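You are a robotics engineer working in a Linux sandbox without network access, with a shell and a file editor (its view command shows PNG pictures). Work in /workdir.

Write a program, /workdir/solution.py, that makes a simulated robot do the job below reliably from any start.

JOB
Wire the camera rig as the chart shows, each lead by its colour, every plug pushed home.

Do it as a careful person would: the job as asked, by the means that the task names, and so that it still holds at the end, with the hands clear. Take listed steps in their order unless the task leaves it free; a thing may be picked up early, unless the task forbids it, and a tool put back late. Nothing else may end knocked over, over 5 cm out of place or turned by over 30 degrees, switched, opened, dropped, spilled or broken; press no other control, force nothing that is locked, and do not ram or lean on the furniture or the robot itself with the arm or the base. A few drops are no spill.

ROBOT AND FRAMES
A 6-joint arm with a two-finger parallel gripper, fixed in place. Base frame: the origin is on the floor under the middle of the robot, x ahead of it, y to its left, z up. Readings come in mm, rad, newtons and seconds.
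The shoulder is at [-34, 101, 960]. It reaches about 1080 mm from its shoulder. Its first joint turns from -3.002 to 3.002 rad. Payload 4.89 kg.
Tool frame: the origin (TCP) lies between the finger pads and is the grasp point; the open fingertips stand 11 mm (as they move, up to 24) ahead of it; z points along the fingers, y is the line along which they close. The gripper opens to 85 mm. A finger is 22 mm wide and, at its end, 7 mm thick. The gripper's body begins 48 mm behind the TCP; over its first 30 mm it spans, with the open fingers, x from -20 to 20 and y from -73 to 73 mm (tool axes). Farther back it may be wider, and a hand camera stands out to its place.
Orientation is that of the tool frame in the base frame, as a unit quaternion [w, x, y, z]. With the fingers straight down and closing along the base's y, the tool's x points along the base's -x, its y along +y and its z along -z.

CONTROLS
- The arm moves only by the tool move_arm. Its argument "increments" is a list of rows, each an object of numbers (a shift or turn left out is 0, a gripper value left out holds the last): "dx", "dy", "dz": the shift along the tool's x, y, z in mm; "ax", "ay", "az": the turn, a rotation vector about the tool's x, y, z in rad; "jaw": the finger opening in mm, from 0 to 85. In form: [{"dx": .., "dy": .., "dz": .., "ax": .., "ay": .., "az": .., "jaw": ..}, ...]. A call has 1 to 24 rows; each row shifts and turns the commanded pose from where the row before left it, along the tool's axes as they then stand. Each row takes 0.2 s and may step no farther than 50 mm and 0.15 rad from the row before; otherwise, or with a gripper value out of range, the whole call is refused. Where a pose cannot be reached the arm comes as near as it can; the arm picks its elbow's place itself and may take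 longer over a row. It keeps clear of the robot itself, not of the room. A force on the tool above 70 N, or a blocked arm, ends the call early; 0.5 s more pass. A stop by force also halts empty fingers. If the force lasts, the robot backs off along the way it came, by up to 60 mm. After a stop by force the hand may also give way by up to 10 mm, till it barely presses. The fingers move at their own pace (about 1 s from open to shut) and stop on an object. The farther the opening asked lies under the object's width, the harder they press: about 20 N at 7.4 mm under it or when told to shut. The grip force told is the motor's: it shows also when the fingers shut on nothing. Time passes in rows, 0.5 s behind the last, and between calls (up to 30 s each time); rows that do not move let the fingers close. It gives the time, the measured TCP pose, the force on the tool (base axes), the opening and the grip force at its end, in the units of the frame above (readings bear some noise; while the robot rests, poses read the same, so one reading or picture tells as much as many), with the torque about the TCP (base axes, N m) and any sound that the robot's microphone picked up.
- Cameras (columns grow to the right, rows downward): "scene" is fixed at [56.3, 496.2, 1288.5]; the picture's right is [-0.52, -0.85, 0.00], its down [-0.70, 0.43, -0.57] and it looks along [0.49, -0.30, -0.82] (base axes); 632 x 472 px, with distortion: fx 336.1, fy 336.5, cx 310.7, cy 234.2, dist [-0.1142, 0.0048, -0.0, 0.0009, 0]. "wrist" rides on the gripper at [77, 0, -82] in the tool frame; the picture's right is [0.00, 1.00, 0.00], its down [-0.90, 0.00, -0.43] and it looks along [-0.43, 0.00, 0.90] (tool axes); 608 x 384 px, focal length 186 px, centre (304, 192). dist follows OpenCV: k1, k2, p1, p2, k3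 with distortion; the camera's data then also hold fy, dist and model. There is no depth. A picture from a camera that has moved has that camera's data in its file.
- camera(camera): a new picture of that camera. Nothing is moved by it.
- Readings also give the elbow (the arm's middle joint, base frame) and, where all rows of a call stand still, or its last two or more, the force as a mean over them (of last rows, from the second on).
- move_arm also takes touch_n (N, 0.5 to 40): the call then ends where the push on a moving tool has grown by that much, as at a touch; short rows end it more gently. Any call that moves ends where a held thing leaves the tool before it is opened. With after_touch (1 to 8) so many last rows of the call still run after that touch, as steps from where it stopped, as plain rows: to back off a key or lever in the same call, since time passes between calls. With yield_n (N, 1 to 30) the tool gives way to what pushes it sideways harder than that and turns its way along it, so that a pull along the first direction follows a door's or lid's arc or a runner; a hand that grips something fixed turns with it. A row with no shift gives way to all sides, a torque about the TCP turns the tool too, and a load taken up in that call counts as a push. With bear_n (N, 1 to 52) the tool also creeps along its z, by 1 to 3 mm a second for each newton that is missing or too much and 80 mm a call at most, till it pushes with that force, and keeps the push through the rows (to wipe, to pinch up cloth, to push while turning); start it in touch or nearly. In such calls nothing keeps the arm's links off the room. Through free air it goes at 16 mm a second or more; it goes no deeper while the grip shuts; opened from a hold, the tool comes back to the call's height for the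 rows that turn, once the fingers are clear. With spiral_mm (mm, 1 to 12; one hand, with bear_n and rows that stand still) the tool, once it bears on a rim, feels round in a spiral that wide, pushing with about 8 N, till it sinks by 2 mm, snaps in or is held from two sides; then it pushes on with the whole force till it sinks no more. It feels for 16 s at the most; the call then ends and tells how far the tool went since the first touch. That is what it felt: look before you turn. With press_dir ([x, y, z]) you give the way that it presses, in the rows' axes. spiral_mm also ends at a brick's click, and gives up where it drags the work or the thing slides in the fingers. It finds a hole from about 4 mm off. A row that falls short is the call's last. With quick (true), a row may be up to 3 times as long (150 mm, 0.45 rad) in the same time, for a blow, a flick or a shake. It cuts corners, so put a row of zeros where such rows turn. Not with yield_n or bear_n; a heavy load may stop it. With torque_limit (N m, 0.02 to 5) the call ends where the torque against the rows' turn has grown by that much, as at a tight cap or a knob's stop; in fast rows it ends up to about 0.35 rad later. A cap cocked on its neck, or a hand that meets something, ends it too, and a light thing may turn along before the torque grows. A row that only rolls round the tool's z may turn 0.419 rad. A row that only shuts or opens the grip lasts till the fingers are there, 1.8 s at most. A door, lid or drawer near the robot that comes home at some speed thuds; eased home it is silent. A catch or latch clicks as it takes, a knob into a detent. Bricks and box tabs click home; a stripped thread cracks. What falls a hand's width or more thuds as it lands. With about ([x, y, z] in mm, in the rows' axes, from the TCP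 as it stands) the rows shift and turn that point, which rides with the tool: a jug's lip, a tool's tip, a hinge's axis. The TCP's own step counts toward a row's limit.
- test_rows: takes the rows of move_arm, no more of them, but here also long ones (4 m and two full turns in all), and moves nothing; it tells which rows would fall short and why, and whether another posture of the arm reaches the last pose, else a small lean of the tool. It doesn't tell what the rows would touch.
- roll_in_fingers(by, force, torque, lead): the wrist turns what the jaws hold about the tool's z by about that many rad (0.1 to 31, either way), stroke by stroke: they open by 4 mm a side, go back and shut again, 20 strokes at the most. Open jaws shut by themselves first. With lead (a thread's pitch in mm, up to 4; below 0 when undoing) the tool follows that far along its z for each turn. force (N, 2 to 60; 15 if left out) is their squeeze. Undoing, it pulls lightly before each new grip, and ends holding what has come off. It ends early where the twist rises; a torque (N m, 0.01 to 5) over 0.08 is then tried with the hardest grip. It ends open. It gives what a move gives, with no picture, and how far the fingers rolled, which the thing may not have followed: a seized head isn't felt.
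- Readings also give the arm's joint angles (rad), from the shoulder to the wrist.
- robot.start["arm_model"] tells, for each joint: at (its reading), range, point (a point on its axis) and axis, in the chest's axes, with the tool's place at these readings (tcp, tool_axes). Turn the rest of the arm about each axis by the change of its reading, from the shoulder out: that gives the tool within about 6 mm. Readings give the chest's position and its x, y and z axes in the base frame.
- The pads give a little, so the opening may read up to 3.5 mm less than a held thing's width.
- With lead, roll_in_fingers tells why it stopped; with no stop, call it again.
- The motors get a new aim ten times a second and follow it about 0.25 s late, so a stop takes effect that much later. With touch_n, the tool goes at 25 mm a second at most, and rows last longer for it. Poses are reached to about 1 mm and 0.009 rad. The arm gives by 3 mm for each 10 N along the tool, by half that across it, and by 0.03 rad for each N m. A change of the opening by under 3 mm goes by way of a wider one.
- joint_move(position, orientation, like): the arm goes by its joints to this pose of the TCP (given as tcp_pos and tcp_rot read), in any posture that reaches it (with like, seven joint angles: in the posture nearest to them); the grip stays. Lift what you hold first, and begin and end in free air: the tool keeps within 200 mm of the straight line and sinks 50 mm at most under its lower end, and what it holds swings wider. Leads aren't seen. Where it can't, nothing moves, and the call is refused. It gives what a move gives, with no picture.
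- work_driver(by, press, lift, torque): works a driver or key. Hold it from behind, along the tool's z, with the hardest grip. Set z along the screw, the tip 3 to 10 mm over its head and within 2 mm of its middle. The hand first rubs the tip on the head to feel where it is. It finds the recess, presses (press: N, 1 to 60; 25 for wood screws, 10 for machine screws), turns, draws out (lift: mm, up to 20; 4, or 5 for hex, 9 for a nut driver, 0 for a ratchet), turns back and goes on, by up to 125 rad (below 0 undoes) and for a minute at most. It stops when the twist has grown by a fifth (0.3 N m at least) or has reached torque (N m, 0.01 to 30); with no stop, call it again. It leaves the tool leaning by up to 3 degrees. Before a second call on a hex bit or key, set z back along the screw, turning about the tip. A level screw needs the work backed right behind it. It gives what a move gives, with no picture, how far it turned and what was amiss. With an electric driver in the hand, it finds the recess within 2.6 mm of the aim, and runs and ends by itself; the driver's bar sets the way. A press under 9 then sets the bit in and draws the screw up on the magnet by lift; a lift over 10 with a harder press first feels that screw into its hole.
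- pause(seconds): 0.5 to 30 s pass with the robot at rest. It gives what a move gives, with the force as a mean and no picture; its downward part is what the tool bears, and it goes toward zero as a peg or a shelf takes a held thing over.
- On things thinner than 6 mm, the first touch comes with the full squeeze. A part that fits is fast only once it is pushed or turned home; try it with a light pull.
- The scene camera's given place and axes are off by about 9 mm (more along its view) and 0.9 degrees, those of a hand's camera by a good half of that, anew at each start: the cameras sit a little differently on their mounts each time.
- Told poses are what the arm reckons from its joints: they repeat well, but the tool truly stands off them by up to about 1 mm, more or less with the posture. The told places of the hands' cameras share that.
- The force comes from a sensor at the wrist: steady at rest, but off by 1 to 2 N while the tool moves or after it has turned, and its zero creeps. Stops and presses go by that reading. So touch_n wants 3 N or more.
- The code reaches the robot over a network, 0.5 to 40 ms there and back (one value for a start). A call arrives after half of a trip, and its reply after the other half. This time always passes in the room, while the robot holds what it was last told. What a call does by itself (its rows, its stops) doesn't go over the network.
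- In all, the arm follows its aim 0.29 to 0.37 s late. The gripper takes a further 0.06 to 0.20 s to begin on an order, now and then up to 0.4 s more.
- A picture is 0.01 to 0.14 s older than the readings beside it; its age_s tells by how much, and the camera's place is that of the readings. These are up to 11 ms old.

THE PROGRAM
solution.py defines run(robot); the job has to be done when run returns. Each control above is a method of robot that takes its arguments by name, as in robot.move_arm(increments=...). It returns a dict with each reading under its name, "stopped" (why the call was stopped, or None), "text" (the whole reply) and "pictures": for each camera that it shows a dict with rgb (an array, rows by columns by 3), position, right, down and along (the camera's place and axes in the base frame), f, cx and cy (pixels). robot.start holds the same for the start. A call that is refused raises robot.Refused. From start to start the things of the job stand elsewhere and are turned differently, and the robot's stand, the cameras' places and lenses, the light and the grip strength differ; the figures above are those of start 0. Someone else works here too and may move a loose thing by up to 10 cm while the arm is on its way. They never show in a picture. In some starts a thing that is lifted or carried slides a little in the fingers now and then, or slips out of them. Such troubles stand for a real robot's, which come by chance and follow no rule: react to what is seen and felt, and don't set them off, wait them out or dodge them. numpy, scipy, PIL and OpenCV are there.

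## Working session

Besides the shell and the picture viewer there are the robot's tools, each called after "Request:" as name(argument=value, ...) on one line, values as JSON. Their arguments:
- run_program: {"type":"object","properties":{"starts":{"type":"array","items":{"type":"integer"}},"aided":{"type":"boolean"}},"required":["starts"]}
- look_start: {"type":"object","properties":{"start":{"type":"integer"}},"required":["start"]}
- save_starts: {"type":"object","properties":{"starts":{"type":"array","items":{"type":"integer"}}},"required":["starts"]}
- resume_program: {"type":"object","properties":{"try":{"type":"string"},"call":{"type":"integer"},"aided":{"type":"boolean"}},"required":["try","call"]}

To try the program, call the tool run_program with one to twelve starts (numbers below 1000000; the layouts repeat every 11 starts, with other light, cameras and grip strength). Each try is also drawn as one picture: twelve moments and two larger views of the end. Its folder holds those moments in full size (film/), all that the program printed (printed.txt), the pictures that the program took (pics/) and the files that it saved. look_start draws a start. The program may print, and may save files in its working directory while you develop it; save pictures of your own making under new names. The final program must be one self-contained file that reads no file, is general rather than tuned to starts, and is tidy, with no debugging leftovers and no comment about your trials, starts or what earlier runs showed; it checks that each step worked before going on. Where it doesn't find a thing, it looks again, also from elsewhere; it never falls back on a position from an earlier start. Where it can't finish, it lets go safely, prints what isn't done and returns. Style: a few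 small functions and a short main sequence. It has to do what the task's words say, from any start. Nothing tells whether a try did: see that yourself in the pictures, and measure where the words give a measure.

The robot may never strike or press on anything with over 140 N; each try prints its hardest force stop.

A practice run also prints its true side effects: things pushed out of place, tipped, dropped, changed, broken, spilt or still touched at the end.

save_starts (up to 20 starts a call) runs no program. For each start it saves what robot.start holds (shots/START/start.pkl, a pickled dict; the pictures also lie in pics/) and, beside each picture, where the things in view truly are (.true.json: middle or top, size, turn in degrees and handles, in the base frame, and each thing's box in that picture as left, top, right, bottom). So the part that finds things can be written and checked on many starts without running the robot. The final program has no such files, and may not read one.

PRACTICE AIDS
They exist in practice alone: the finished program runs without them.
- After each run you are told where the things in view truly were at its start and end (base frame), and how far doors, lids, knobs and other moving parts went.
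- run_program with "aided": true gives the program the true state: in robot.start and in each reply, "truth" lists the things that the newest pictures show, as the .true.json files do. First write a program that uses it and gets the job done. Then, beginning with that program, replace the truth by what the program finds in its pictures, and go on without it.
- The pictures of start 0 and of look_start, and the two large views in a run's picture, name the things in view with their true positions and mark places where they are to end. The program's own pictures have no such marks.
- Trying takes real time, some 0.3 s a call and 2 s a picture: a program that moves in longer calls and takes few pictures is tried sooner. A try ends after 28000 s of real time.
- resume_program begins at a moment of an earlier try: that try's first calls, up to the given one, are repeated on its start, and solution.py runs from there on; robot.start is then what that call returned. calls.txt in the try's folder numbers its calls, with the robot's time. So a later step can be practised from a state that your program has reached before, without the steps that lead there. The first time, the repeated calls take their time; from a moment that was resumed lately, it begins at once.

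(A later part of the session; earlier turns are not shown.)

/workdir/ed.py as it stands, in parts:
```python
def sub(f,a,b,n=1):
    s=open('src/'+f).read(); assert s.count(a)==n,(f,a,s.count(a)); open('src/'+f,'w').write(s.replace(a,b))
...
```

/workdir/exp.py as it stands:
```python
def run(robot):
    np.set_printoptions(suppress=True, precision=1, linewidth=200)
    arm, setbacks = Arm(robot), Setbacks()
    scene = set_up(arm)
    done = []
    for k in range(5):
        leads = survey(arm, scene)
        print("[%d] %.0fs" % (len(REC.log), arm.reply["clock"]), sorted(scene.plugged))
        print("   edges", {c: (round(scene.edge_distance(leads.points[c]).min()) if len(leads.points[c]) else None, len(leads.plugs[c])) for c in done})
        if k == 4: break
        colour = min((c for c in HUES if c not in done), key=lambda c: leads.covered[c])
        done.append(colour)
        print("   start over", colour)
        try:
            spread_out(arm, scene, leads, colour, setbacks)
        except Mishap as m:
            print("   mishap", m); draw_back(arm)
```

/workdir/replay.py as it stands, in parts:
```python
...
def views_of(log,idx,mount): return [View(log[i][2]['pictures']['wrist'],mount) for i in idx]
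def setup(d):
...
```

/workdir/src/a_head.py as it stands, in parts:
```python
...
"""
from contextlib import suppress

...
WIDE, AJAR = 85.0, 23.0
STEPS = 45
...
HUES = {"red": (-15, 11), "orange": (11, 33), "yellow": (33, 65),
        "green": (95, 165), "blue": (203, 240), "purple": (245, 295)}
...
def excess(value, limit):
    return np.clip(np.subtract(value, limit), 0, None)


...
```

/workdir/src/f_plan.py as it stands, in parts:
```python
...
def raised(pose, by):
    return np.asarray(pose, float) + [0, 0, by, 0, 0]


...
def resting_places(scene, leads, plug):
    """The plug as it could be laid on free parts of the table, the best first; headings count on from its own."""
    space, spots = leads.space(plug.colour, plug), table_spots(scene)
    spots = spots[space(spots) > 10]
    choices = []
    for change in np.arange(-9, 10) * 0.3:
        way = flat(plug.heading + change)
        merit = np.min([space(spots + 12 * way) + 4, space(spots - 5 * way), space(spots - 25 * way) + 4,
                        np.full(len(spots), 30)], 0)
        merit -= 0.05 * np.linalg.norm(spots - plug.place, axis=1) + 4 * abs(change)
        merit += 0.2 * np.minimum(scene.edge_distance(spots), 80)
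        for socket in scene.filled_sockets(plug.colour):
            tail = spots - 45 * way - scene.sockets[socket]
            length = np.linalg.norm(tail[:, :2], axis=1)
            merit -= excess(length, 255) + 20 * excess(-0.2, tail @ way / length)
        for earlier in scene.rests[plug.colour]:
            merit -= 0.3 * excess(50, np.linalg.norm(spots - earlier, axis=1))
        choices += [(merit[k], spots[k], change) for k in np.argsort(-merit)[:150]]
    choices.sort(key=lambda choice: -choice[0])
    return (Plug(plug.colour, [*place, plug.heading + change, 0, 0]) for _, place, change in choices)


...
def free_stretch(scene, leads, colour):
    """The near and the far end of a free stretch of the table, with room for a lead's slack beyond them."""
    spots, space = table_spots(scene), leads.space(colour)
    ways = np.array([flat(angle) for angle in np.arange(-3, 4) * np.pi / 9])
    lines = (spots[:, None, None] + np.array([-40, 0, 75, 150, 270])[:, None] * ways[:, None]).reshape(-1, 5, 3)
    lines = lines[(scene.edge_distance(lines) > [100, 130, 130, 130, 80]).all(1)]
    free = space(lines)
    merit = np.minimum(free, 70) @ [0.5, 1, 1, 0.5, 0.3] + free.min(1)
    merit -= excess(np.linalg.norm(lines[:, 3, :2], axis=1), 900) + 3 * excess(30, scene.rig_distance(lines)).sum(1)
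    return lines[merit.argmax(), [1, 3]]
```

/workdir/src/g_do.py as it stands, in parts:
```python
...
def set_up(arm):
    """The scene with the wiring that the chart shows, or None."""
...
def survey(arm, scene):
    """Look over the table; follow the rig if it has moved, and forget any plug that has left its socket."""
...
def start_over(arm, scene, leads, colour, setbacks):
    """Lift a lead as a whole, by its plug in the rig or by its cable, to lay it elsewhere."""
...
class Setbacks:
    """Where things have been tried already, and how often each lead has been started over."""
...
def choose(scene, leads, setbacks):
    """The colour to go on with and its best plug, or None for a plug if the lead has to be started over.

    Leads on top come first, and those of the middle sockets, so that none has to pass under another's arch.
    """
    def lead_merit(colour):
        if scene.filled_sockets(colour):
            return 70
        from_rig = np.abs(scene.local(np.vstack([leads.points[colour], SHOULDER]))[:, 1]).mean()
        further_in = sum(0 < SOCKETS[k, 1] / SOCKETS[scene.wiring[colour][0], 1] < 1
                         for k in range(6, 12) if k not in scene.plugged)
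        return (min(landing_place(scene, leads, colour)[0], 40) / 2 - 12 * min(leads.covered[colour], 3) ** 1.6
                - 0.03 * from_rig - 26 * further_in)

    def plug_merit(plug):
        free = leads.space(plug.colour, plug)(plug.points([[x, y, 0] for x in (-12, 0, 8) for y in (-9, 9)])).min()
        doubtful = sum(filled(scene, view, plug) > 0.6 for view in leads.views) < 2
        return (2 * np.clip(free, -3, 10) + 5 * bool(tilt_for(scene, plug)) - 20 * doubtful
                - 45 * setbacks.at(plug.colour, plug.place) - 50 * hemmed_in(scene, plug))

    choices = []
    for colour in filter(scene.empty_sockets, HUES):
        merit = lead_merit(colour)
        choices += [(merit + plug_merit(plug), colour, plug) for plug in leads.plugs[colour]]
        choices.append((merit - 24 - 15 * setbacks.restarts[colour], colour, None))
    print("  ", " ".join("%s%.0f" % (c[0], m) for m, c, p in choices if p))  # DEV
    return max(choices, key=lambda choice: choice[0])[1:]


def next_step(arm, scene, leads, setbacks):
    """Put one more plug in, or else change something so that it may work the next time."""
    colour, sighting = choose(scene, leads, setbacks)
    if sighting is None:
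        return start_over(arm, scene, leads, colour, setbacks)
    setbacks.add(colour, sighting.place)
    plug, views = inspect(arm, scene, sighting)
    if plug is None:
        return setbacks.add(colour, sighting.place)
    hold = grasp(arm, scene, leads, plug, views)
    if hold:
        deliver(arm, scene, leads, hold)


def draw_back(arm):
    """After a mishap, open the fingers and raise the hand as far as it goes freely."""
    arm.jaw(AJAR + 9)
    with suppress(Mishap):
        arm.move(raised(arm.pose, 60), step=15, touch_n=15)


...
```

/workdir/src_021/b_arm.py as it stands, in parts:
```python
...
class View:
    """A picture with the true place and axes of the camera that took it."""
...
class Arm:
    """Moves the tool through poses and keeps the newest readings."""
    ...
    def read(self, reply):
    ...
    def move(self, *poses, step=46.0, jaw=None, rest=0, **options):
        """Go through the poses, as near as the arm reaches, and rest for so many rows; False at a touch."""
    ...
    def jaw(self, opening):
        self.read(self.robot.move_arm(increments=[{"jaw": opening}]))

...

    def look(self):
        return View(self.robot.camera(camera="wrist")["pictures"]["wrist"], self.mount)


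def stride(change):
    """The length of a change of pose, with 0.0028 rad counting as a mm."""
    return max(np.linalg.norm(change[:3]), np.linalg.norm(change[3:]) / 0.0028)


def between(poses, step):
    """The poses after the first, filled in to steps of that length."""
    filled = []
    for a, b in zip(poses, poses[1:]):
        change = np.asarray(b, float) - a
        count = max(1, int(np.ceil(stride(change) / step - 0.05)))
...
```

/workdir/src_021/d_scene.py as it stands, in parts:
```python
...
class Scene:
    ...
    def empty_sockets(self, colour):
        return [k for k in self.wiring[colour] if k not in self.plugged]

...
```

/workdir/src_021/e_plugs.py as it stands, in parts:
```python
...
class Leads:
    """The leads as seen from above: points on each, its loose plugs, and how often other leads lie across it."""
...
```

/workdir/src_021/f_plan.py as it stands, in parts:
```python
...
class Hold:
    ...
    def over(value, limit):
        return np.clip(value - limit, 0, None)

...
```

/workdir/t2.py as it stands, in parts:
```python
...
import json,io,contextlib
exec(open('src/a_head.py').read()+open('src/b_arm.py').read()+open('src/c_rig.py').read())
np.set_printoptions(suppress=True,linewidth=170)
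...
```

View /workdir/v/a.png

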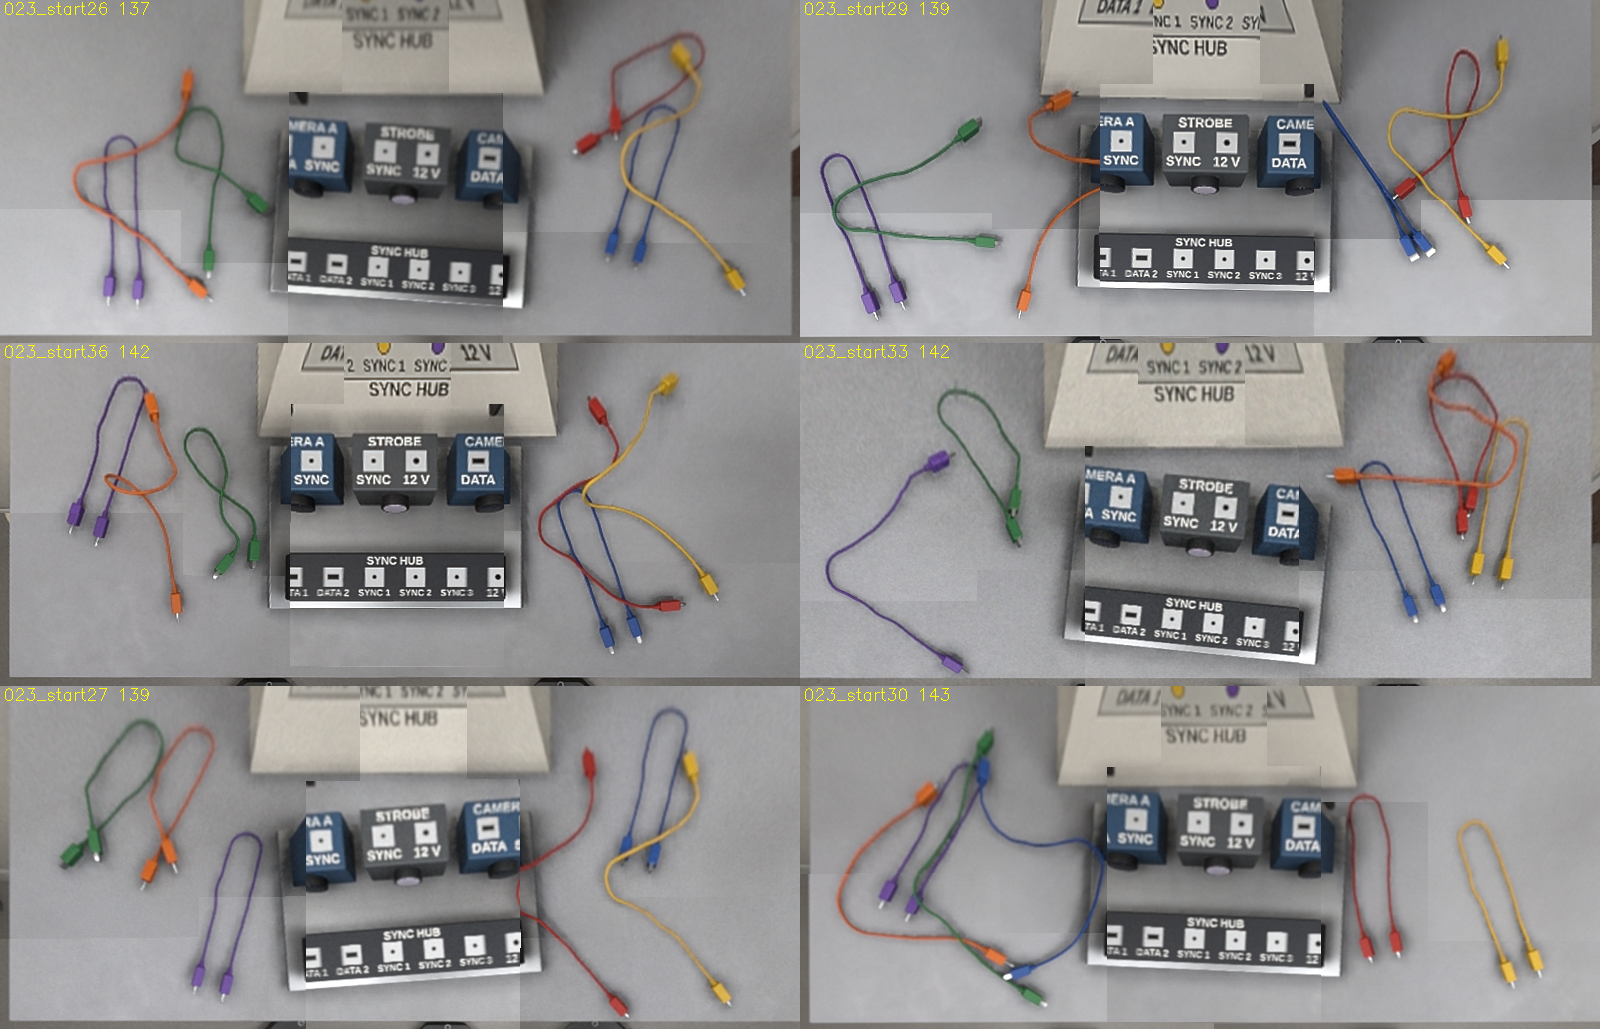

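```bash
cd /workdir; python3 - <<'E'
from ed import *
sub('f_plan.py','np.array([-40, 0, 75, 150, 270])','np.array([-100, 0, 90, 180, 280])')
sub('f_plan.py','> [100, 130, 130, 130, 80]','> [70, 145, 145, 130, 70]')
sub('f_plan.py','excess(np.linalg.norm(lines[:, 3, :2], axis=1), 900)','excess(np.linalg.norm(lines[:, 3, :2], axis=1), 930)')
# stop early when nothing is left to try
sub('g_do.py','''    return max(choices, key=lambda choice: choice[0])[1:]
''','''    merit, colour, plug = max(choices, key=lambda choice: choice[0])
    return (colour, plug) if merit > -160 else (None, None)
''')
sub('g_do.py','''    """Put one more plug in, or else change something so that it may work the next time."""
    colour, sighting = choose(scene, leads, setbacks)
    if sighting is None:
        return start_over(arm, scene, leads, colour, setbacks)
''','''    """Put one more plug in, or else change something so that it may work the next time."""
    if sighting is None:
        return start_over(arm, scene, leads, colour, setbacks)
''')
sub('g_do.py','def next_step(arm, scene, leads, setbacks):','def next_step(arm, scene, leads, colour, sighting, setbacks):')
s=open('src/g_do.py').read()
s=s[:s.index('def run(robot):')]+'''def wire_up(arm, scene):
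    """Go on, looking over the table before each step, till all plugs stand in their sockets or nothing is left to try."""
    setbacks = Setbacks()
    for steps_left in range(STEPS, -1, -1):
        with arm.guarded():
            leads = survey(arm, scene)
            print("[%d] %.0fs" % (len(REC.log), arm.reply["clock"]), sorted(scene.plugged))  # DEV
            colour, sighting = choose(scene, leads, setbacks)
            if colour is None or not steps_left:
                return
            next_step(arm, scene, leads, colour, sighting, setbacks)


def run(robot):
    np.set_printoptions(suppress=True, precision=1, linewidth=200)  # DEV
    arm, scene = Arm(robot), None
    for _ in range(3):
        with arm.guarded():
            scene = scene or set_up(arm)
    if scene is None:
        print("Not done: the rig or its chart wasn't found.")
        return
    wire_up(arm, scene)
    missing = [colour for colour in HUES if scene.empty_sockets(colour)]
    print("Not done, still to be connected: " + ", ".join(missing) if missing else "All six leads are connected.")
'''
i=s.index('def draw_back(arm):'); j=s.index('def wire_up(')
s=s[:i]+s[j:]
s=s.replace('''    choices = []
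    for colour in filter(scene.empty_sockets, HUES):''','''    choices = [(-160, None, None)]
    for colour in filter(scene.empty_sockets, HUES):''').replace('''    merit, colour, plug = max(choices, key=lambda choice: choice[0])
    return (colour, plug) if merit > -160 else (None, None)
''','''    return max(choices, key=lambda choice: choice[0])[1:]
''').replace('"""The colour to go on with and its best plug, or None for a plug if the lead has to be started over.','"""The colour to go on with (None if there is none) and its best plug (None if the lead has to be started over).')
open('src/g_do.py','w').write(s)
sub('b_arm.py','''    def look(self):
        return View(self.robot.camera(camera="wrist")["pictures"]["wrist"], self.mount)
''','''    def look(self):
        return View(self.robot.camera(camera="wrist")["pictures"]["wrist"], self.mount)

    @contextmanager
    def guarded(self):
        """After a mishap, open the fingers and raise the hand as far as it goes freely."""
        try:
            yield
        except (Mishap, self.robot.Refused):
            print("   mishap", str(__import__("sys").exc_info()[1])[:60])  # DEV
            self.jaw(AJAR + 9)
            with suppress(Mishap):
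                self.move(raised(self.pose, 60), step=15, touch_n=15)
''')
sub('a_head.py','from contextlib import suppress','from contextlib import contextmanager, suppress')
E
sed -i 's/draw_back(arm)/pass/' exp.py; sh mk.sh; python3 - <<'E'
import sys; sys.argv=['x']
from replay import *
import io,contextlib
for d in ['023_start26','023_start27','023_start30','023_start33']:
    log,P,steps,mount,scene=setup(d)
    v=views_of(log,[i for i in P if i<steps[1]][-5:],mount); L=Leads(scene,v)
    import time;t=time.time()
    print(d,scene.front,[free_stretch(scene,L,c)[:,:2].round().tolist() for c in ('red','green')],time.time()-t)
E
```

```text
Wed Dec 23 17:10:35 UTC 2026
023_start26 506.2992189592077 [[[714.0, -60.0], [883.0, -122.0]], [[678.0, 444.0], [858.0, 444.0]]] 0.16349291801452637
023_start27 457.0927808038359 [[[629.0, -92.0], [809.0, -92.0]], [[641.0, 400.0], [810.0, 461.0]]] 0.1382007598876953
023_start30 557.6692697966316 [[[730.0, -203.0], [910.0, -203.0]], [[730.0, -227.0], [910.0, -227.0]]] 0.17418241500854492
023_start33 455.9047364966584 [[[784.0, 14.0], [874.0, -142.0]], [[628.0, -94.0], [797.0, -33.0]]] 0.16588878631591797
```

Request:
run_program(starts=[37,38,39,40,41,42,43,44,45,46,47], aided=true)

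```text
start 37: the program ran to its end; ended at 1267 s after 660 calls; force stops 0; side effects: none; picture: runs/024_start37/film.png
truly, at the start (base frame, mm): blue lead middle [744.0, -147.0, 743.0]; blue plug middle [624.0, -133.0, 747.0], turned 167.0 degrees; blue plug middle [635.0, -95.0, 747.0], turned 119.0 degrees; green lead middle [862.0, 460.0, 743.0]; green plug middle [742.0, 423.0, 747.0], turned 175.0 degrees; green plug middle [750.0, 442.0, 747.0], turned -6.0 degrees; yellow lead middle [693.0, -163.0, 746.0]; yellow plug middle [590.0, -227.0, 747.0], turned 28.0 degrees; yellow plug middle [571.0, -192.0, 747.0], turned -6.0 degrees; purple lead middle [695.0, 589.0, 743.0]; purple plug middle [571.0, 567.0, 747.0], turned -111.0 degrees; purple plug middle [575.0, 606.0, 747.0], turned -99.0 degrees; orange lead middle [763.0, 520.0, 743.0]; orange plug middle [638.0, 517.0, 747.0], turned -96.0 degrees; orange plug middle [645.0, 556.0, 747.0], turned 21.0 degrees; red lead middle [842.0, -89.0, 743.0]
truly, at the end (base frame, mm): blue lead middle [715.0, 354.0, 802.0]; blue plug middle [740.0, 338.0, 818.0], turned -92.0 degrees; blue plug middle [609.0, 329.0, 799.0], turned -93.0 degrees; green lead middle [682.0, 175.0, 811.0]; green plug middle [606.0, 278.0, 798.0], turned 86.0 degrees; green plug middle [724.0, 102.0, 818.0], turned 85.0 degrees; yellow lead middle [697.0, 309.0, 811.0]; yellow plug middle [737.0, 289.0, 816.0], turned 2.0 degrees; yellow plug middle [602.0, 229.0, 796.0], turned -92.0 degrees; purple lead middle [694.0, 250.0, 825.0]; purple plug middle [599.0, 179.0, 796.0], turned -161.0 degrees; purple plug middle [732.0, 219.0, 816.0], turned -26.0 degrees; orange lead middle [704.0, 137.0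, 845.0]; orange plug middle [596.0, 129.0, 796.0], turned 86.0 degrees; orange plug middle [721.0, 53.0, 816.0], turned 19.0 degrees; red lead middle [633.0, 179.0, 825.0]
All six leads are connected.

start 38: the program ran to its end; ended at 1033 s after 551 calls; force stops 0; side effects: none; picture: runs/024_start38/film.png
truly, at the start (base frame, mm): blue lead middle [809.0, -195.0, 743.0]; blue plug middle [688.0, -185.0, 747.0], turned -30.0 degrees; blue plug middle [698.0, -146.0, 747.0], turned -67.0 degrees; green lead middle [821.0, 408.0, 743.0]; green plug middle [699.0, 388.0, 747.0], turned 172.0 degrees; green plug middle [703.0, 429.0, 747.0], turned 3.0 degrees; yellow lead middle [669.0, -239.0, 743.0]; yellow plug middle [562.0, -294.0, 747.0], turned -5.0 degrees; yellow plug middle [545.0, -258.0, 747.0], turned -140.0 degrees; purple lead middle [633.0, 403.0, 743.0]; purple plug middle [509.0, 414.0, 747.0], turned 174.0 degrees; purple plug middle [520.0, 452.0, 747.0], turned -26.0 degrees; orange lead middle [705.0, 558.0, 743.0]; orange plug middle [611.0, 477.0, 747.0], turned 11.0 degrees; orange plug middle [590.0, 511.0, 747.0], turned 0.0 degrees; red lead middle [695.0, -57.0, 743.0]
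truly, at the end (base frame, mm): blue lead middle [658.0, 302.0, 820.0]; blue plug middle [676.0, 303.0, 818.0], turned -85.0 degrees; blue plug middle [547.0, 276.0, 798.0], turned -85.0 degrees; green lead middle [670.0, 172.0, 850.0]; green plug middle [552.0, 226.0, 798.0], turned -84.0 degrees; green plug middle [694.0, 68.0, 818.0], turned -84.0 degrees; yellow lead middle [625.0, 259.0, 830.0]; yellow plug middle [555.0, 176.0, 796.0], turned 163.0 degrees; yellow plug middle [680.0, 255.0, 816.0], turned -18.0 degrees; purple lead middle [648.0, 82.0, 843.0]; purple plug middle [559.0, 126.0, 796.0], turned -20.0 degrees; purple plug middle [685.0, 185.0, 816.0], turned -100.0 degrees; orange lead middle [650.0, 74.0, 897.0]; orange plug middle [697.0, 20.0, 816.0], turned 27.0 degrees; orange plug middle [563.0, 77.0, 796.0], turned -130.0 degrees; red lead middle [675.0, 38.0, 833.0]
All six leads are connected.

start 39: the program ran to its end; ended at 1208 s after 616 calls; force stops 0; side effects: none; picture: runs/024_start39/film.png
truly, at the start (base frame, mm): blue lead middle [727.0, -155.0, 743.0]; blue plug middle [626.0, -222.0, 747.0], turned 43.0 degrees; blue plug middle [609.0, -186.0, 747.0], turned -154.0 degrees; green lead middle [593.0, 409.0, 743.0]; green plug middle [485.0, 353.0, 747.0], turned 120.0 degrees; green plug middle [473.0, 391.0, 747.0], turned -180.0 degrees; yellow lead middle [689.0, -281.0, 743.0]; yellow plug middle [585.0, -349.0, 747.0], turned 4.0 degrees; yellow plug middle [569.0, -313.0, 747.0], turned -7.0 degrees; purple lead middle [734.0, 501.0, 743.0]; purple plug middle [613.0, 473.0, 747.0], turned -45.0 degrees; purple plug middle [611.0, 514.0, 747.0], turned 4.0 degrees; orange lead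 middle [586.0, 502.0, 743.0]; orange plug middle [480.0, 438.0, 747.0], turned -161.0 degrees; orange plug middle [465.0, 475.0, 747.0], turned -60.0 degrees; red lead middle [589.0, -162.0, 744.0]
truly, at the end (base frame, mm): blue lead middle [592.0, 197.0, 828.0]; blue plug middle [646.0, 268.0, 818.0], turned -88.0 degrees; blue plug middle [518.0, 244.0, 798.0], turned -88.0 degrees; green lead middle [566.0, 81.0, 818.0]; green plug middle [661.0, 33.0, 818.0], turned -88.0 degrees; green plug middle [521.0, 195.0, 799.0], turned -86.0 degrees; yellow lead middle [591.0, 215.0, 816.0]; yellow plug middle [524.0, 144.0, 796.0], turned 94.0 degrees; yellow plug middle [649.0, 221.0, 816.0], turned -18.0 degrees; purple lead middle [602.0, 151.0, 808.0]; purple plug middle [527.0, 94.0, 796.0], turned 140.0 degrees; purple plug middle [654.0, 151.0, 816.0], turned -41.0 degrees; orange lead middle [623.0, -17.0, 808.0]; orange plug middle [531.0, 44.0, 796.0], turned 178.0 degrees; orange plug middle [665.0, -15.0, 816.0], turned 25.0 degrees; red lead middle [619.0, -4.0, 815.0]
All six leads are connected.

start 40: the program ran to its end; ended at 1252 s after 679 calls; force stops 0; side effects: none; picture: runs/024_start40/film.png
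truly, at the start (base frame, mm): blue lead middle [742.0, -61.0, 744.0]; blue plug middle [643.0, -131.0, 747.0], turned 41.0 degrees; blue plug middle [625.0, -94.0, 747.0], turned -85.0 degrees; green lead middle [833.0, 499.0, 744.0]; green plug middle [712.0, 489.0, 747.0], turned -9.0 degrees; green plug middle [715.0, 528.0, 747.0], turned -93.0 degrees; yellow lead middle [756.0, -211.0, 743.0]; yellow plug middle [633.0, -223.0, 747.0], turned -24.0 degrees; yellow plug middle [635.0, -183.0, 747.0], turned -35.0 degrees; purple lead middle [677.0, 684.0, 743.0]; purple plug middle [570.0, 622.0, 747.0], turned 1.0 degrees; purple plug middle [556.0, 659.0, 747.0], turned -10.0 degrees; orange lead middle [734.0, 486.0, 743.0]; orange plug middle [611.0, 468.0, 747.0], turned -175.0 degrees; orange plug middle [612.0, 508.0, 747.0], turned -98.0 degrees; red lead middle [783.0, -35.0, 745.0]
truly, at the end (base frame, mm): blue lead middle [703.0, 268.0, 834.0]; blue plug middle [621.0, 321.0, 798.0], turned -91.0 degrees; blue plug middle [749.0, 335.0, 818.0], turned -93.0 degrees; green lead middle [669.0, 151.0, 821.0]; green plug middle [744.0, 100.0, 819.0], turned 87.0 degrees; green plug middle [618.0, 270.0, 798.0], turned 88.0 degrees; yellow lead middle [661.0, 300.0, 815.0]; yellow plug middle [749.0, 287.0, 816.0], turned 112.0 degrees; yellow plug middle [617.0, 221.0, 796.0], turned -89.0 degrees; purple lead middle [699.0, 144.0, 856.0]; purple plug middle [616.0, 170.0, 796.0], turned -180.0 degrees; purple plug middle [747.0, 217.0, 816.0], turned 21.0 degrees; orange lead middle [727.0, 131.0, 840.0]; orange plug middle [615.0, 121.0, 796.0], turned 89.0 degrees; orange plug middle [744.0, 51.0, 816.0], turned 25.0 degrees; red lead middle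 [654.0, 149.0, 814.0]
All six leads are connected.

start 41: the program ran to its end; ended at 1074 s after 577 calls; force stops 0; side effects: none; picture: runs/024_start41/film.png
truly, at the start (base frame, mm): blue lead middle [834.0, -294.0, 744.0]; blue plug middle [712.0, -288.0, 747.0], turned -11.0 degrees; blue plug middle [722.0, -251.0, 747.0], turned -87.0 degrees; green lead middle [863.0, 371.0, 744.0]; green plug middle [776.0, 284.0, 747.0], turned 153.0 degrees; green plug middle [755.0, 319.0, 747.0], turned 140.0 degrees; yellow lead middle [751.0, -338.0, 743.0]; yellow plug middle [644.0, -397.0, 747.0], turned 40.0 degrees; yellow plug middle [628.0, -360.0, 747.0], turned -147.0 degrees; purple lead middle [838.0, 429.0, 743.0]; purple plug middle [722.0, 469.0, 747.0], turned -82.0 degrees; purple plug middle [739.0, 505.0, 747.0], turned -135.0 degrees; orange lead middle [739.0, 341.0, 744.0]; orange plug middle [618.0, 328.0, 747.0], turned 27.0 degrees; orange plug middle [620.0, 368.0, 747.0], turned 58.0 degrees; red lead middle [786.0, -170.0, 743.0]
truly, at the end (base frame, mm): blue lead middle [790.0, 190.0, 811.0]; blue plug middle [810.0, 185.0, 818.0], turned -93.0 degrees; blue plug middle [680.0, 175.0, 798.0], turned -93.0 degrees; green lead middle [720.0, 2.0, 822.0]; green plug middle [677.0, 124.0, 798.0], turned 86.0 degrees; green plug middle [799.0, -50.0, 818.0], turned -95.0 degrees; yellow lead middle [722.0, 154.0, 828.0]; yellow plug middle [675.0, 74.0, 796.0], turned 87.0 degrees; yellow plug middle [808.0, 137.0, 816.0], turned 111.0 degrees; purple lead middle [757.0, 93.0, 828.0]; purple plug middle [673.0, 24.0, 796.0], turned 179.0 degrees; purple plug middle [805.0, 67.0, 816.0], turned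 -48.0 degrees; orange lead middle [726.0, -111.0, 805.0]; orange plug middle [670.0, -26.0, 796.0], turned 84.0 degrees; orange plug middle [797.0, -98.0, 816.0], turned -115.0 degrees; red lead middle [692.0, 4.0, 815.0]
All six leads are connected.

start 42: the program ran to its end; ended at 1125 s after 594 calls; force stops 0; side effects: none; picture: runs/024_start42/film.png
truly, at the start (base frame, mm): blue lead middle [673.0, -245.0, 743.0]; blue plug middle [559.0, -267.0, 747.0], turned -82.0 degrees; blue plug middle [550.0, -228.0, 747.0], turned 177.0 degrees; green lead middle [768.0, 304.0, 743.0]; green plug middle [649.0, 277.0, 747.0], turned 72.0 degrees; green plug middle [647.0, 317.0, 747.0], turned 14.0 degrees; yellow lead middle [869.0, -331.0, 743.0]; yellow plug middle [755.0, -379.0, 747.0], turned -7.0 degrees; yellow plug middle [745.0, -340.0, 747.0], turned -17.0 degrees; purple lead middle [752.0, 578.0, 743.0]; purple plug middle [658.0, 497.0, 747.0], turned -12.0 degrees; purple plug middle [637.0, 531.0, 747.0], turned -28.0 degrees; orange lead middle [673.0, 358.0, 743.0]; orange plug middle [550.0, 343.0, 747.0], turned -22.0 degrees; orange plug middle [551.0, 383.0, 747.0], turned -33.0 degrees; red lead middle [852.0, -203.0, 743.0]
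truly, at the end (base frame, mm): blue lead middle [673.0, 150.0, 812.0]; blue plug middle [748.0, 208.0, 818.0], turned -91.0 degrees; blue plug middle [618.0, 199.0, 799.0], turned 87.0 degrees; green lead middle [704.0, 83.0, 855.0]; green plug middle [615.0, 147.0, 798.0], turned -91.0 degrees; green plug middle [736.0, -28.0, 818.0], turned 87.0 degrees; yellow lead middle [727.0, 87.0, 837.0]; yellow plug middle [613.0, 97.0, 796.0], turned 88.0 degrees; yellow plug middle [746.0, 160.0, 816.0], turned -6.0 degrees; purple lead middle [685.0, 46.0, 810.0]; purple plug middle [610.0, 47.0, 796.0], turned 23.0 degrees; purple plug middle [742.0, 90.0, 815.0], turned 115.0 degrees; orange lead middle [703.0, -75.0, 814.0]; orange plug middle [608.0, -3.0, 796.0], turned 86.0 degrees; orange plug middle [734.0, -76.0, 816.0], turned 19.0 degrees; red lead middle [725.0, -35.0, 825.0]
All six leads are connected.

start 43: the program ran to its end; ended at 1261 s after 642 calls; force stops 0; side effects: none; picture: runs/024_start43/film.png
truly, at the start (base frame, mm): blue lead middle [878.0, -330.0, 743.0]; blue plug middle [768.0, -280.0, 747.0], turned -26.0 degrees; blue plug middle [790.0, -247.0, 747.0], turned -87.0 degrees; green lead middle [907.0, 294.0, 743.0]; green plug middle [784.0, 282.0, 747.0], turned 163.0 degrees; green plug middle [792.0, 321.0, 747.0], turned 108.0 degrees; yellow lead middle [826.0, -443.0, 743.0]; yellow plug middle [707.0, -406.0, 747.0], turned -47.0 degrees; yellow plug middle [725.0, -371.0, 747.0], turned -57.0 degrees; purple lead middle [830.0, 442.0, 743.0]; purple plug middle [706.0, 445.0, 747.0], turned -30.0 degrees; purple plug middle [713.0, 484.0, 747.0], turned -41.0 degrees; orange lead middle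 [805.0, 343.0, 743.0]; orange plug middle [680.0, 331.0, 747.0], turned -132.0 degrees; orange plug middle [697.0, 367.0, 747.0], turned 1.0 degrees; red lead middle [769.0, -190.0, 743.0]
truly, at the end (base frame, mm): blue lead middle [839.0, 208.0, 809.0]; blue plug middle [854.0, 201.0, 818.0], turned -91.0 degrees; blue plug middle [724.0, 193.0, 799.0], turned -94.0 degrees; green lead middle [754.0, 5.0, 821.0]; green plug middle [839.0, -34.0, 819.0], turned 86.0 degrees; green plug middle [720.0, 138.0, 800.0], turned 87.0 degrees; yellow lead middle [810.0, 172.0, 815.0]; yellow plug middle [852.0, 153.0, 816.0], turned 3.0 degrees; yellow plug middle [718.0, 92.0, 796.0], turned -90.0 degrees; purple lead middle [782.0, 116.0, 809.0]; purple plug middle [847.0, 83.0, 816.0], turned 108.0 degrees; purple plug middle [715.0, 42.0, 796.0], turned -67.0 degrees; orange lead middle [807.0, 12.0, 840.0]; orange plug middle [712.0, -8.0, 796.0], turned -3.0 degrees; orange plug middle [838.0, -83.0, 816.0], turned 42.0 degrees; red lead middle [828.0, -41.0, 828.0]
All six leads are connected.

start 44: the program ran to its end; ended at 1044 s after 549 calls; force stops 0; side effects: none; picture: runs/024_start44/film.png
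truly, at the start (base frame, mm): blue lead middle [677.0, -17.0, 743.0]; blue plug middle [573.0, -80.0, 747.0], turned 41.0 degrees; blue plug middle [558.0, -43.0, 747.0], turned -49.0 degrees; green lead middle [797.0, 540.0, 744.0]; green plug middle [682.0, 499.0, 747.0], turned 114.0 degrees; green plug middle [676.0, 547.0, 747.0], turned 8.0 degrees; yellow lead middle [730.0, -174.0, 743.0]; yellow plug middle [606.0, -173.0, 747.0], turned -30.0 degrees; yellow plug middle [613.0, -134.0, 747.0], turned -41.0 degrees; purple lead middle [627.0, 603.0, 743.0]; purple plug middle [507.0, 572.0, 747.0], turned 26.0 degrees; purple plug middle [504.0, 612.0, 747.0], turned -20.0 degrees; orange lead middle [681.0, 545.0, 743.0]; orange plug middle [578.0, 482.0, 747.0], turned 15.0 degrees; orange plug middle [558.0, 518.0, 747.0], turned -124.0 degrees; red lead middle [755.0, 33.0, 767.0]
truly, at the end (base frame, mm): blue lead middle [641.0, 415.0, 814.0]; blue plug middle [550.0, 387.0, 798.0], turned 86.0 degrees; blue plug middle [681.0, 390.0, 818.0], turned -95.0 degrees; green lead middle [643.0, 277.0, 857.0]; green plug middle [545.0, 336.0, 798.0], turned 84.0 degrees; green plug middle [657.0, 156.0, 818.0], turned 84.0 degrees; yellow lead middle [621.0, 363.0, 823.0]; yellow plug middle [540.0, 287.0, 796.0], turned 179.0 degrees; yellow plug middle [676.0, 342.0, 816.0], turned -4.0 degrees; purple lead middle [594.0, 324.0, 825.0]; purple plug middle [669.0, 273.0, 816.0], turned 106.0 degrees; purple plug middle [535.0, 237.0, 796.0], turned 19.0 degrees; orange lead middle [622.0, 106.0, 820.0]; orange plug middle [530.0, 187.0, 796.0], turned 62.0 degrees; orange plug middle [653.0, 107.0, 816.0], turned 16.0 degrees; red lead middle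 [653.0, 147.0, 831.0]
All six leads are connected.

start 45: the program ran to its end; ended at 1157 s after 584 calls; force stops 0; side effects: none; picture: runs/024_start45/film.png
truly, at the start (base frame, mm): blue lead middle [631.0, -186.0, 743.0]; blue plug middle [518.0, -216.0, 747.0], turned -133.0 degrees; blue plug middle [507.0, -177.0, 747.0], turned 126.0 degrees; green lead middle [798.0, 385.0, 743.0]; green plug middle [683.0, 344.0, 747.0], turned 80.0 degrees; green plug middle [676.0, 384.0, 747.0], turned 21.0 degrees; yellow lead middle [735.0, -357.0, 743.0]; yellow plug middle [618.0, -315.0, 747.0], turned -49.0 degrees; yellow plug middle [638.0, -280.0, 747.0], turned -60.0 degrees; purple lead middle [628.0, 578.0, 743.0]; purple plug middle [527.0, 506.0, 747.0], turned 6.0 degrees; purple plug middle [509.0, 542.0, 747.0], turned -4.0 degrees; orange lead middle [706.0, 424.0, 743.0]; orange plug middle [580.0, 411.0, 747.0], turned -156.0 degrees; orange plug middle [592.0, 449.0, 747.0], turned -15.0 degrees; red lead middle [687.0, -105.0, 743.0]
truly, at the end (base frame, mm): blue lead middle [627.0, 178.0, 819.0]; blue plug middle [680.0, 253.0, 818.0], turned -81.0 degrees; blue plug middle [553.0, 218.0, 798.0], turned 98.0 degrees; green lead middle [625.0, 54.0, 816.0]; green plug middle [713.0, 20.0, 818.0], turned 96.0 degrees; green plug middle [560.0, 169.0, 799.0], turned 98.0 degrees; yellow lead middle [669.0, 116.0, 853.0]; yellow plug middle [686.0, 206.0, 816.0], turned -16.0 degrees; yellow plug middle [568.0, 119.0, 796.0], turned -15.0 degrees; purple lead middle [669.0, 47.0, 846.0]; purple plug middle [696.0, 136.0, 816.0], turned -40.0 degrees; purple plug middle [575.0, 69.0, 796.0], turned -125.0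 degrees; orange lead middle [692.0, 43.0, 837.0]; orange plug middle [582.0, 20.0, 796.0], turned 54.0 degrees; orange plug middle [720.0, -28.0, 816.0], turned 34.0 degrees; red lead middle [658.0, -2.0, 814.0]
All six leads are connected.

start 46: the program ran to its end; ended at 1095 s after 556 calls; force stops 0; side effects: none; picture: runs/024_start46/film.png
truly, at the start (base frame, mm): blue lead middle [834.0, -260.0, 743.0]; blue plug middle [715.0, -285.0, 747.0], turned 10.0 degrees; blue plug middle [713.0, -245.0, 747.0], turned -50.0 degrees; green lead middle [742.0, 310.0, 743.0]; green plug middle [623.0, 286.0, 747.0], turned 101.0 degrees; green plug middle [621.0, 326.0, 747.0], turned 174.0 degrees; yellow lead middle [696.0, -427.0, 743.0]; yellow plug middle [576.0, -395.0, 747.0], turned -44.0 degrees; yellow plug middle [592.0, -358.0, 747.0], turned -55.0 degrees; purple lead middle [698.0, 427.0, 743.0]; purple plug middle [580.0, 466.0, 747.0], turned -46.0 degrees; purple plug middle [599.0, 502.0, 747.0], turned 170.0 degrees; orange lead middle [777.0, 452.0, 745.0]; orange plug middle [691.0, 362.0, 747.0], turned 34.0 degrees; orange plug middle [666.0, 395.0, 747.0], turned 38.0 degrees; red lead middle [851.0, -183.0, 743.0]
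truly, at the end (base frame, mm): blue lead middle [718.0, 223.0, 819.0]; blue plug middle [625.0, 195.0, 798.0], turned 86.0 degrees; blue plug middle [757.0, 205.0, 819.0], turned -94.0 degrees; green lead middle [712.0, 76.0, 831.0]; green plug middle [621.0, 145.0, 798.0], turned -93.0 degrees; green plug middle [738.0, -32.0, 818.0], turned 88.0 degrees; yellow lead middle [702.0, 169.0, 827.0]; yellow plug middle [617.0, 96.0, 796.0], turned 176.0 degrees; yellow plug middle [752.0, 155.0, 816.0], turned -27.0 degrees; purple lead middle [701.0, 111.0, 830.0]; purple plug middle [613.0, 46.0, 796.0], turned 177.0 degrees; purple plug middle [747.0, 85.0, 816.0], turned -49.0 degrees; orange lead middle [697.0, 7.0, 841.0]; orange plug middle [734.0, -80.0, 816.0], turned 22.0 degrees; orange plug middle [610.0, -4.0, 796.0], turned 176.0 degrees; red lead middle [681.0, -40.0, 817.0]
All six leads are connected.

start 47: the program did not end by itself; ended at 1082 s after 546 calls; force stops 0; side effects: the physics blew up; rig blue lead is still touched; rig green lead is still touched; rig yellow lead is still touched; rig purple lead is still touched; rig orange lead is still touched; picture: runs/024_start47/film.png
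truly, at the start (base frame, mm): blue lead middle [737.0, -197.0, 743.0]; blue plug middle [632.0, -257.0, 747.0], turned 70.0 degrees; blue plug middle [618.0, -220.0, 747.0], turned -71.0 degrees; green lead middle [700.0, 293.0, 743.0]; green plug middle [605.0, 217.0, 747.0], turned -93.0 degrees; green plug middle [602.0, 257.0, 747.0], turned -154.0 degrees; yellow lead middle [764.0, -341.0, 743.0]; yellow plug middle [644.0, -374.0, 747.0], turned -14.0 degrees; yellow plug middle [640.0, -334.0, 747.0], turned -25.0 degrees; purple lead middle [875.0, 438.0, 743.0]; purple plug middle [762.0, 488.0, 747.0], turned -53.0 degrees; purple plug middle [784.0, 522.0, 747.0], turned -64.0 degrees; orange lead middle [795.0, 312.0, 743.0]; orange plug middle [675.0, 339.0, 747.0], turned -22.0 degrees; orange plug middle [691.0, 376.0, 747.0], turned -19.0 degrees; red lead middle [730.0, -128.0, 743.0]
```

```bash
cd /workdir; cp -r src src_024; python3 lg.py 024_start47 024_start43 024_start37 024_start40 | cut -c1-330; tail -25 runs/024_start47/log.txt | cut -c1-200; tail -8 runs/024_start47/calls.txt | cut -c1-300; ls runs/024_start47
```

```text
== 024_start47
36 n0 re(623,-164,747,-154,1,8) L0.8 t1.1/1.0 in9y-2.0OK10.1 SHORT
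76 n1 re(815,-238,747,-63,1,2) L0.8 t0.9/1.1 in5y0.0OK10.0
113 n2 pu(764,486,747,146,1,-6) >763,469,129,L0.92 a(8,1) SHORT SHORT t1.5/1.5 in8y-0.4OK14.6
168 n3 SHORT pu(822,358,748,113,8,-5) c0.00/0.04 >799,397,113,L0.92 a(2,1) t2.1/2.0 in3y0.0OK14.7
213 n4 ye(646,-375,746,-174,0,3) L0.92 t0.9/1.0 in7y0.0OK14.4
254 n5 ye(769,414,747,122,0,-3) L0.92 sq? t2.4/2.3 in2y0.0FAIL d12.1 s10.4 sq? t-0.8/-0.6 T |sweep stopped in2y0.0OK15.0
308 n6 bl(618,-221,747,-160,0,5) L1.05 sq? t2.2/2.1 in6y-1.6OK10.5
350 n7 bl(792,424,747,102,1,-6) >787,433,102,L0.8 a(3,1) t1.9/2.0 in0y0.0OK9.8
394 n8 gr(605,217,747,-176,0,-4) >643,445,167,L0.8 T a(4,0) sq? t1.4/1.5 in10y1.6OK10.1
443 n9 gr(811,-204,746,-89,3,8) >763,-215,-89,L0.8 T a(-8,-1) sq? t0.6/0.6 in1y-1.6OK11.0
493 n10 or(706,400,752,64,6,2) c0.10/0.24 >667,373,65,L1.05 |slide -24 a(4,1) a(24,2)f0.80 a(-2,-0) T a(-4,0) a(4,-1) t-2.9/-2.8 in11y0.4FAIL d0.6 s-0.0 t-3.2/-3.3 |[546] STOP stopped in row 1: the simulation cannot go on; the commande |[546] HEARD pop |mishap stopped in row 1: the simulation cannot go on; the commanded
== 024_start43
38 n0 pu(709,443,746,170,0,-0) >695,432,153,L0.8 a(3,-0) t2.6/2.5 in8y2.0OK14.3
84 n1 pu(784,384,748,110,8,-16) >791,372,110,L0.8 T a(3,-0) t2.1/2.1 in3y0.4OK14.1 |[118] HEARD pop t-0.7/-0.7 in3y0.4OK14.7
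145 n2 ye(710,-407,746,154,0,-1) >695,-312,-172,L0.8 T a(3,1) sq? t2.5/2.2 in7y0.0OK14.9
194 n3 ye(805,395,746,121,1,-4) L1.05 SHORT SHORT SHORT SHORT SHORT SHORT SHORT SHORT t2.8/2.9 in2y0.0OK15.0
240 n4 bl(769,-279,746,150,0,-2) >731,-276,115,L0.8 T a(3,-0) t2.8/3.0 in6y-1.6OK10.5 SHORT SHORT
290 n5 bl(808,402,748,123,2,-8) L0.92 SHORT SHORT SHORT SHORT SHORT SHORT SHORT SHORT t3.9/3.9 in0y0.0OK10.0
334 n6 re(649,-203,746,176,0,-0) L1.05 t2.8/2.7 in9y0.4OK9.9
374 n7 re(804,-207,746,-124,1,2) >839,-240,-124,L0.8 a(-7,2) t2.0/1.9 in5y0.0OK10.1
422 n8 gr(784,281,746,168,1,7) >755,396,134,L0.8 T a(-5,-0) t2.4/2.5 in10y1.6OK9.8
475 n9 gr(805,-235,746,-111,1,5) >803,-252,-111,L0.8 a(3,1) sq? t1.9/1.8 in1y-1.6OK10.4
520 n10 or(700,365,746,155,0,-3) L0.8 t2.6/2.6 in11y0.4OK13.3 |[551] HEARD pop t-1.2/-1.0 in11y0.4FAIL d13.6 s5.7 t-2.2/-2.0 in11y0.8OK14.8
594 n11 SHORT or(840,-245,746,-142,0,1) >839,-240,-125,L0.8 a(-5,2) t1.5/1.4 in4y0.0OK14.4
643 n12 |All six leads are connected.
== 024_start37
36 n0 re(724,-66,748,179,0,0) >727,-45,162,L0.8 T a(3,-1) t1.7/1.8 in9y2.0OK9.9
83 n1 re(694,475,749,87,1,15) >703,471,70,L0.8 T t0.7/0.6 in5y0.0OK9.7
128 n2 pu(578,608,748,175,0,1) >595,627,140,L1.05 T a(6,-0) t0.7/0.6 in8y-0.4OK14.6
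175 n3 pu(704,494,748,100,1,-4) >691,471,83,L0.8 a(7,0) a(6,0) t0.1/-0.1 in3y0.4OK14.5
223 n4 ye(593,-225,748,-151,0,2) L1.05 sq? t2.4/2.2 in7y0.0OK14.0 |[254] HEARD pop sq? t0.0/-0.2 in7y0.0OK14.2
281 n5 ye(689,567,749,112,7,-5) c0.03/0.02 >583,483,112,L0.8 |slide 8 T sq? t0.0/-0.3 in2y0.0OK14.5
326 n6 bl(624,-132,747,164,0,0) L1.05 t1.2/1.2 in6y-1.6OK9.6
368 n7 bl(673,566,750,121,10,-5) c0.13/0.14 >691,603,121,L0.92 |slide 16 a(-5,-1) T t0.3/0.4 in0y0.0OK9.5
413 n8 gr(748,436,753,54,7,2) c0.07/0.20 >631,459,53,L0.8 |slide -24 a(5,0) T T T |no grip [-6.3 -6.9 6.4 0. 0. ] 19.2
440 n8 gr(754,439,753,-118,7,3)f0.80 c0.07/0.20 >R703,435,-67,L1.05 |slide 32 a(-3,-1) T T T |no grip [ -9.5 -15.6 6.5 0. 0. ] 18.0
466 n8 |start over green |cable [835.6 446.6 743.6] [835.6 446.3 744. ] 0.8568946709904282 T |cable width 3.1 [ 0.2 -0.4 -2.6] |stretch [ 703.5 -200.8 747.6] [ 872.6 -139.3 747.6] [146. 184.9] SHORT
495 n8 gr(652,-244,748,-138,0,3) L1.05 t2.5/2.4 in10y1.6OK9.5
536 n9 gr(706,-130,748,-53,-2,4) L0.92 sq? t2.7/2.4 in1y-1.6OK10.3
575 n10 or(648,538,750,-175,-7,-13) c0.16/0.21 >595,459,-175,L0.8 |slide -24 T t1.6/1.7 in11y0.4OK14.3
624 n11 or(669,-172,748,-123,0,4) L1.05 t2.7/2.6 in4y0.0OK14.3
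661 n12 |All six leads are connected.
== 024_start40
36 n0 re(663,-54,748,-179,1,1) c0.02/0.06 >586,-37,-179,L1.05 |slide 8 T t3.8/3.7 in9y-2.0OK10.3
83 n1 re(783,-118,747,-67,0,2) L0.8 t0.8/0.9 in5y0.0OK10.2
120 n2 gr(713,488,746,175,-0,2) c0.00/0.08 >658,587,141,L0.92 T t3.1/3.0 in10y1.6OK9.7
169 n3 gr(732,-105,746,-107,0,3) >730,-121,-107,L0.8 a(-0,2) T a(-2,1) t1.0/0.9 in1y-1.6OK9.9
214 n4 or(615,507,747,179,-0,-0) >610,527,162,L0.8 T a(2,1) t2.4/2.6 in11y0.4OK14.7
262 n5 or(690,-240,750,-122,17,3) c0.00/0.08 >706,-145,-122,L1.05 T a(4,1) t1.6/1.6 in4y0.0OK14.5
306 n6 ye(640,-225,747,175,-0,-1) L1.05 t3.2/3.5 in7y2.0OK14.4
346 n7 ye(682,523,746,114,0,-3) L0.8 t2.6/2.9 in2y0.0OK14.9
383 n8 pu(559,659,747,-159,0,0) >586,563,167,L0.8 T a(10,2) a(4,0) t2.4/2.1 in8y0.4OK14.5
433 n9 pu(718,480,747,114,0,-2) >718,503,114,L0.8 a(3,-0) t3.0/2.8 in3y0.0OK15.2
477 n10 bl(629,-90,754,110,7,-1) c0.12/0.36 >658,-145,110,L1.05 |slide -24 a(5,1) T T T |no grip [ 7.2 -9.6 6.3 0. 0. ] 18.9
503 n10 bl(621,-86,755,-97,-16,2) c0.19/0.47 >610,-169,-97,L0.8 |slide 32 a(-2,-5) a(-4,1) T T
531 n10 bl(623,-154,753,-121,-11,-3) c0.11/0.33 >670,-169,-121,L0.8 |slide 24 a(4,1) a(-14,1) a(-1,2) T T
563 n10 bl(703,-46,757,69,-2,22)f0.07
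578 n10 bl(699,-66,754,74,6,-24)f0.40
593 n10 bl(670,-168,760,-104,4,-36) c0.00/0.03 >718,-157,-104,L0.8 a(-4,1) T a(2,0) sq? t0.7/1.0 in6y0.0OK9.8
641 n11 bl(713,585,748,126,-1,-7) L0.92 sq? t4.2/4.2 in0y-1.6OK9.6
680 n12 |All six leads are connected.
   o18
   seen orange [705.6 399.6 751.5  64.5   5.6   2. ] m1.187 0.93
   crowd 0.10 0.24
   lean False
   shift (False, [667.0, 373.0], 65, 1.05)
   slide -24
   again [4.  0.6 0.4] 1.00
   again [23.5  1.9  1.3] 0.80
   again [-2.1 -0.4 -0.2] 0.87
   [510] STOP stopped in row 3: the force on the tool changed by as much as was asked; the commanded pose now lies on the ro
   again [-3.9  0.2  0. ] 1.00
   again [ 4.3 -1.   0. ] 1.00
   land [ 763. -359.  747.] [  65. -435.  -37.]
   square True
   [530] STOP stopped in row 6: the force on the tool changed by as much as was asked; the commanded pose now lies on the ro
   [532] STOP stopped in row 6: the force on the tool changed by as much as was asked; the commanded pose now lies on the ro
   top -2.9/-2.8
   in 11 yaw 0.39 None depth 0.6 sank -0.0 [-5.4  2.3] 13.9
   square True
   [542] STOP stopped in row 6: the force on the tool changed by as much as was asked; the commanded pose now lies on the ro
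   [544] STOP stopped in row 6: the force on the tool changed by as much as was asked; the commanded pose now lies on the ro
   top -3.2/-3.3
   [546] STOP stopped in row 1: the simulation cannot go on; the commanded pose is now the measured one
   [546] HEARD pop
   mishap stopped in row 1: the simulation cannot go on; the commanded
539 1070.1 s move_arm
540 1070.1 s camera
541 1071.2 s move_arm
542 1073.3 s move_arm
543 1074.3 s move_arm
544 1076.5 s move_arm
545 1078.0 s move_arm
546 1082.2 s move_arm
calls.txt
film
film.png
log.txt
pics
printed.txt
solution.py
```

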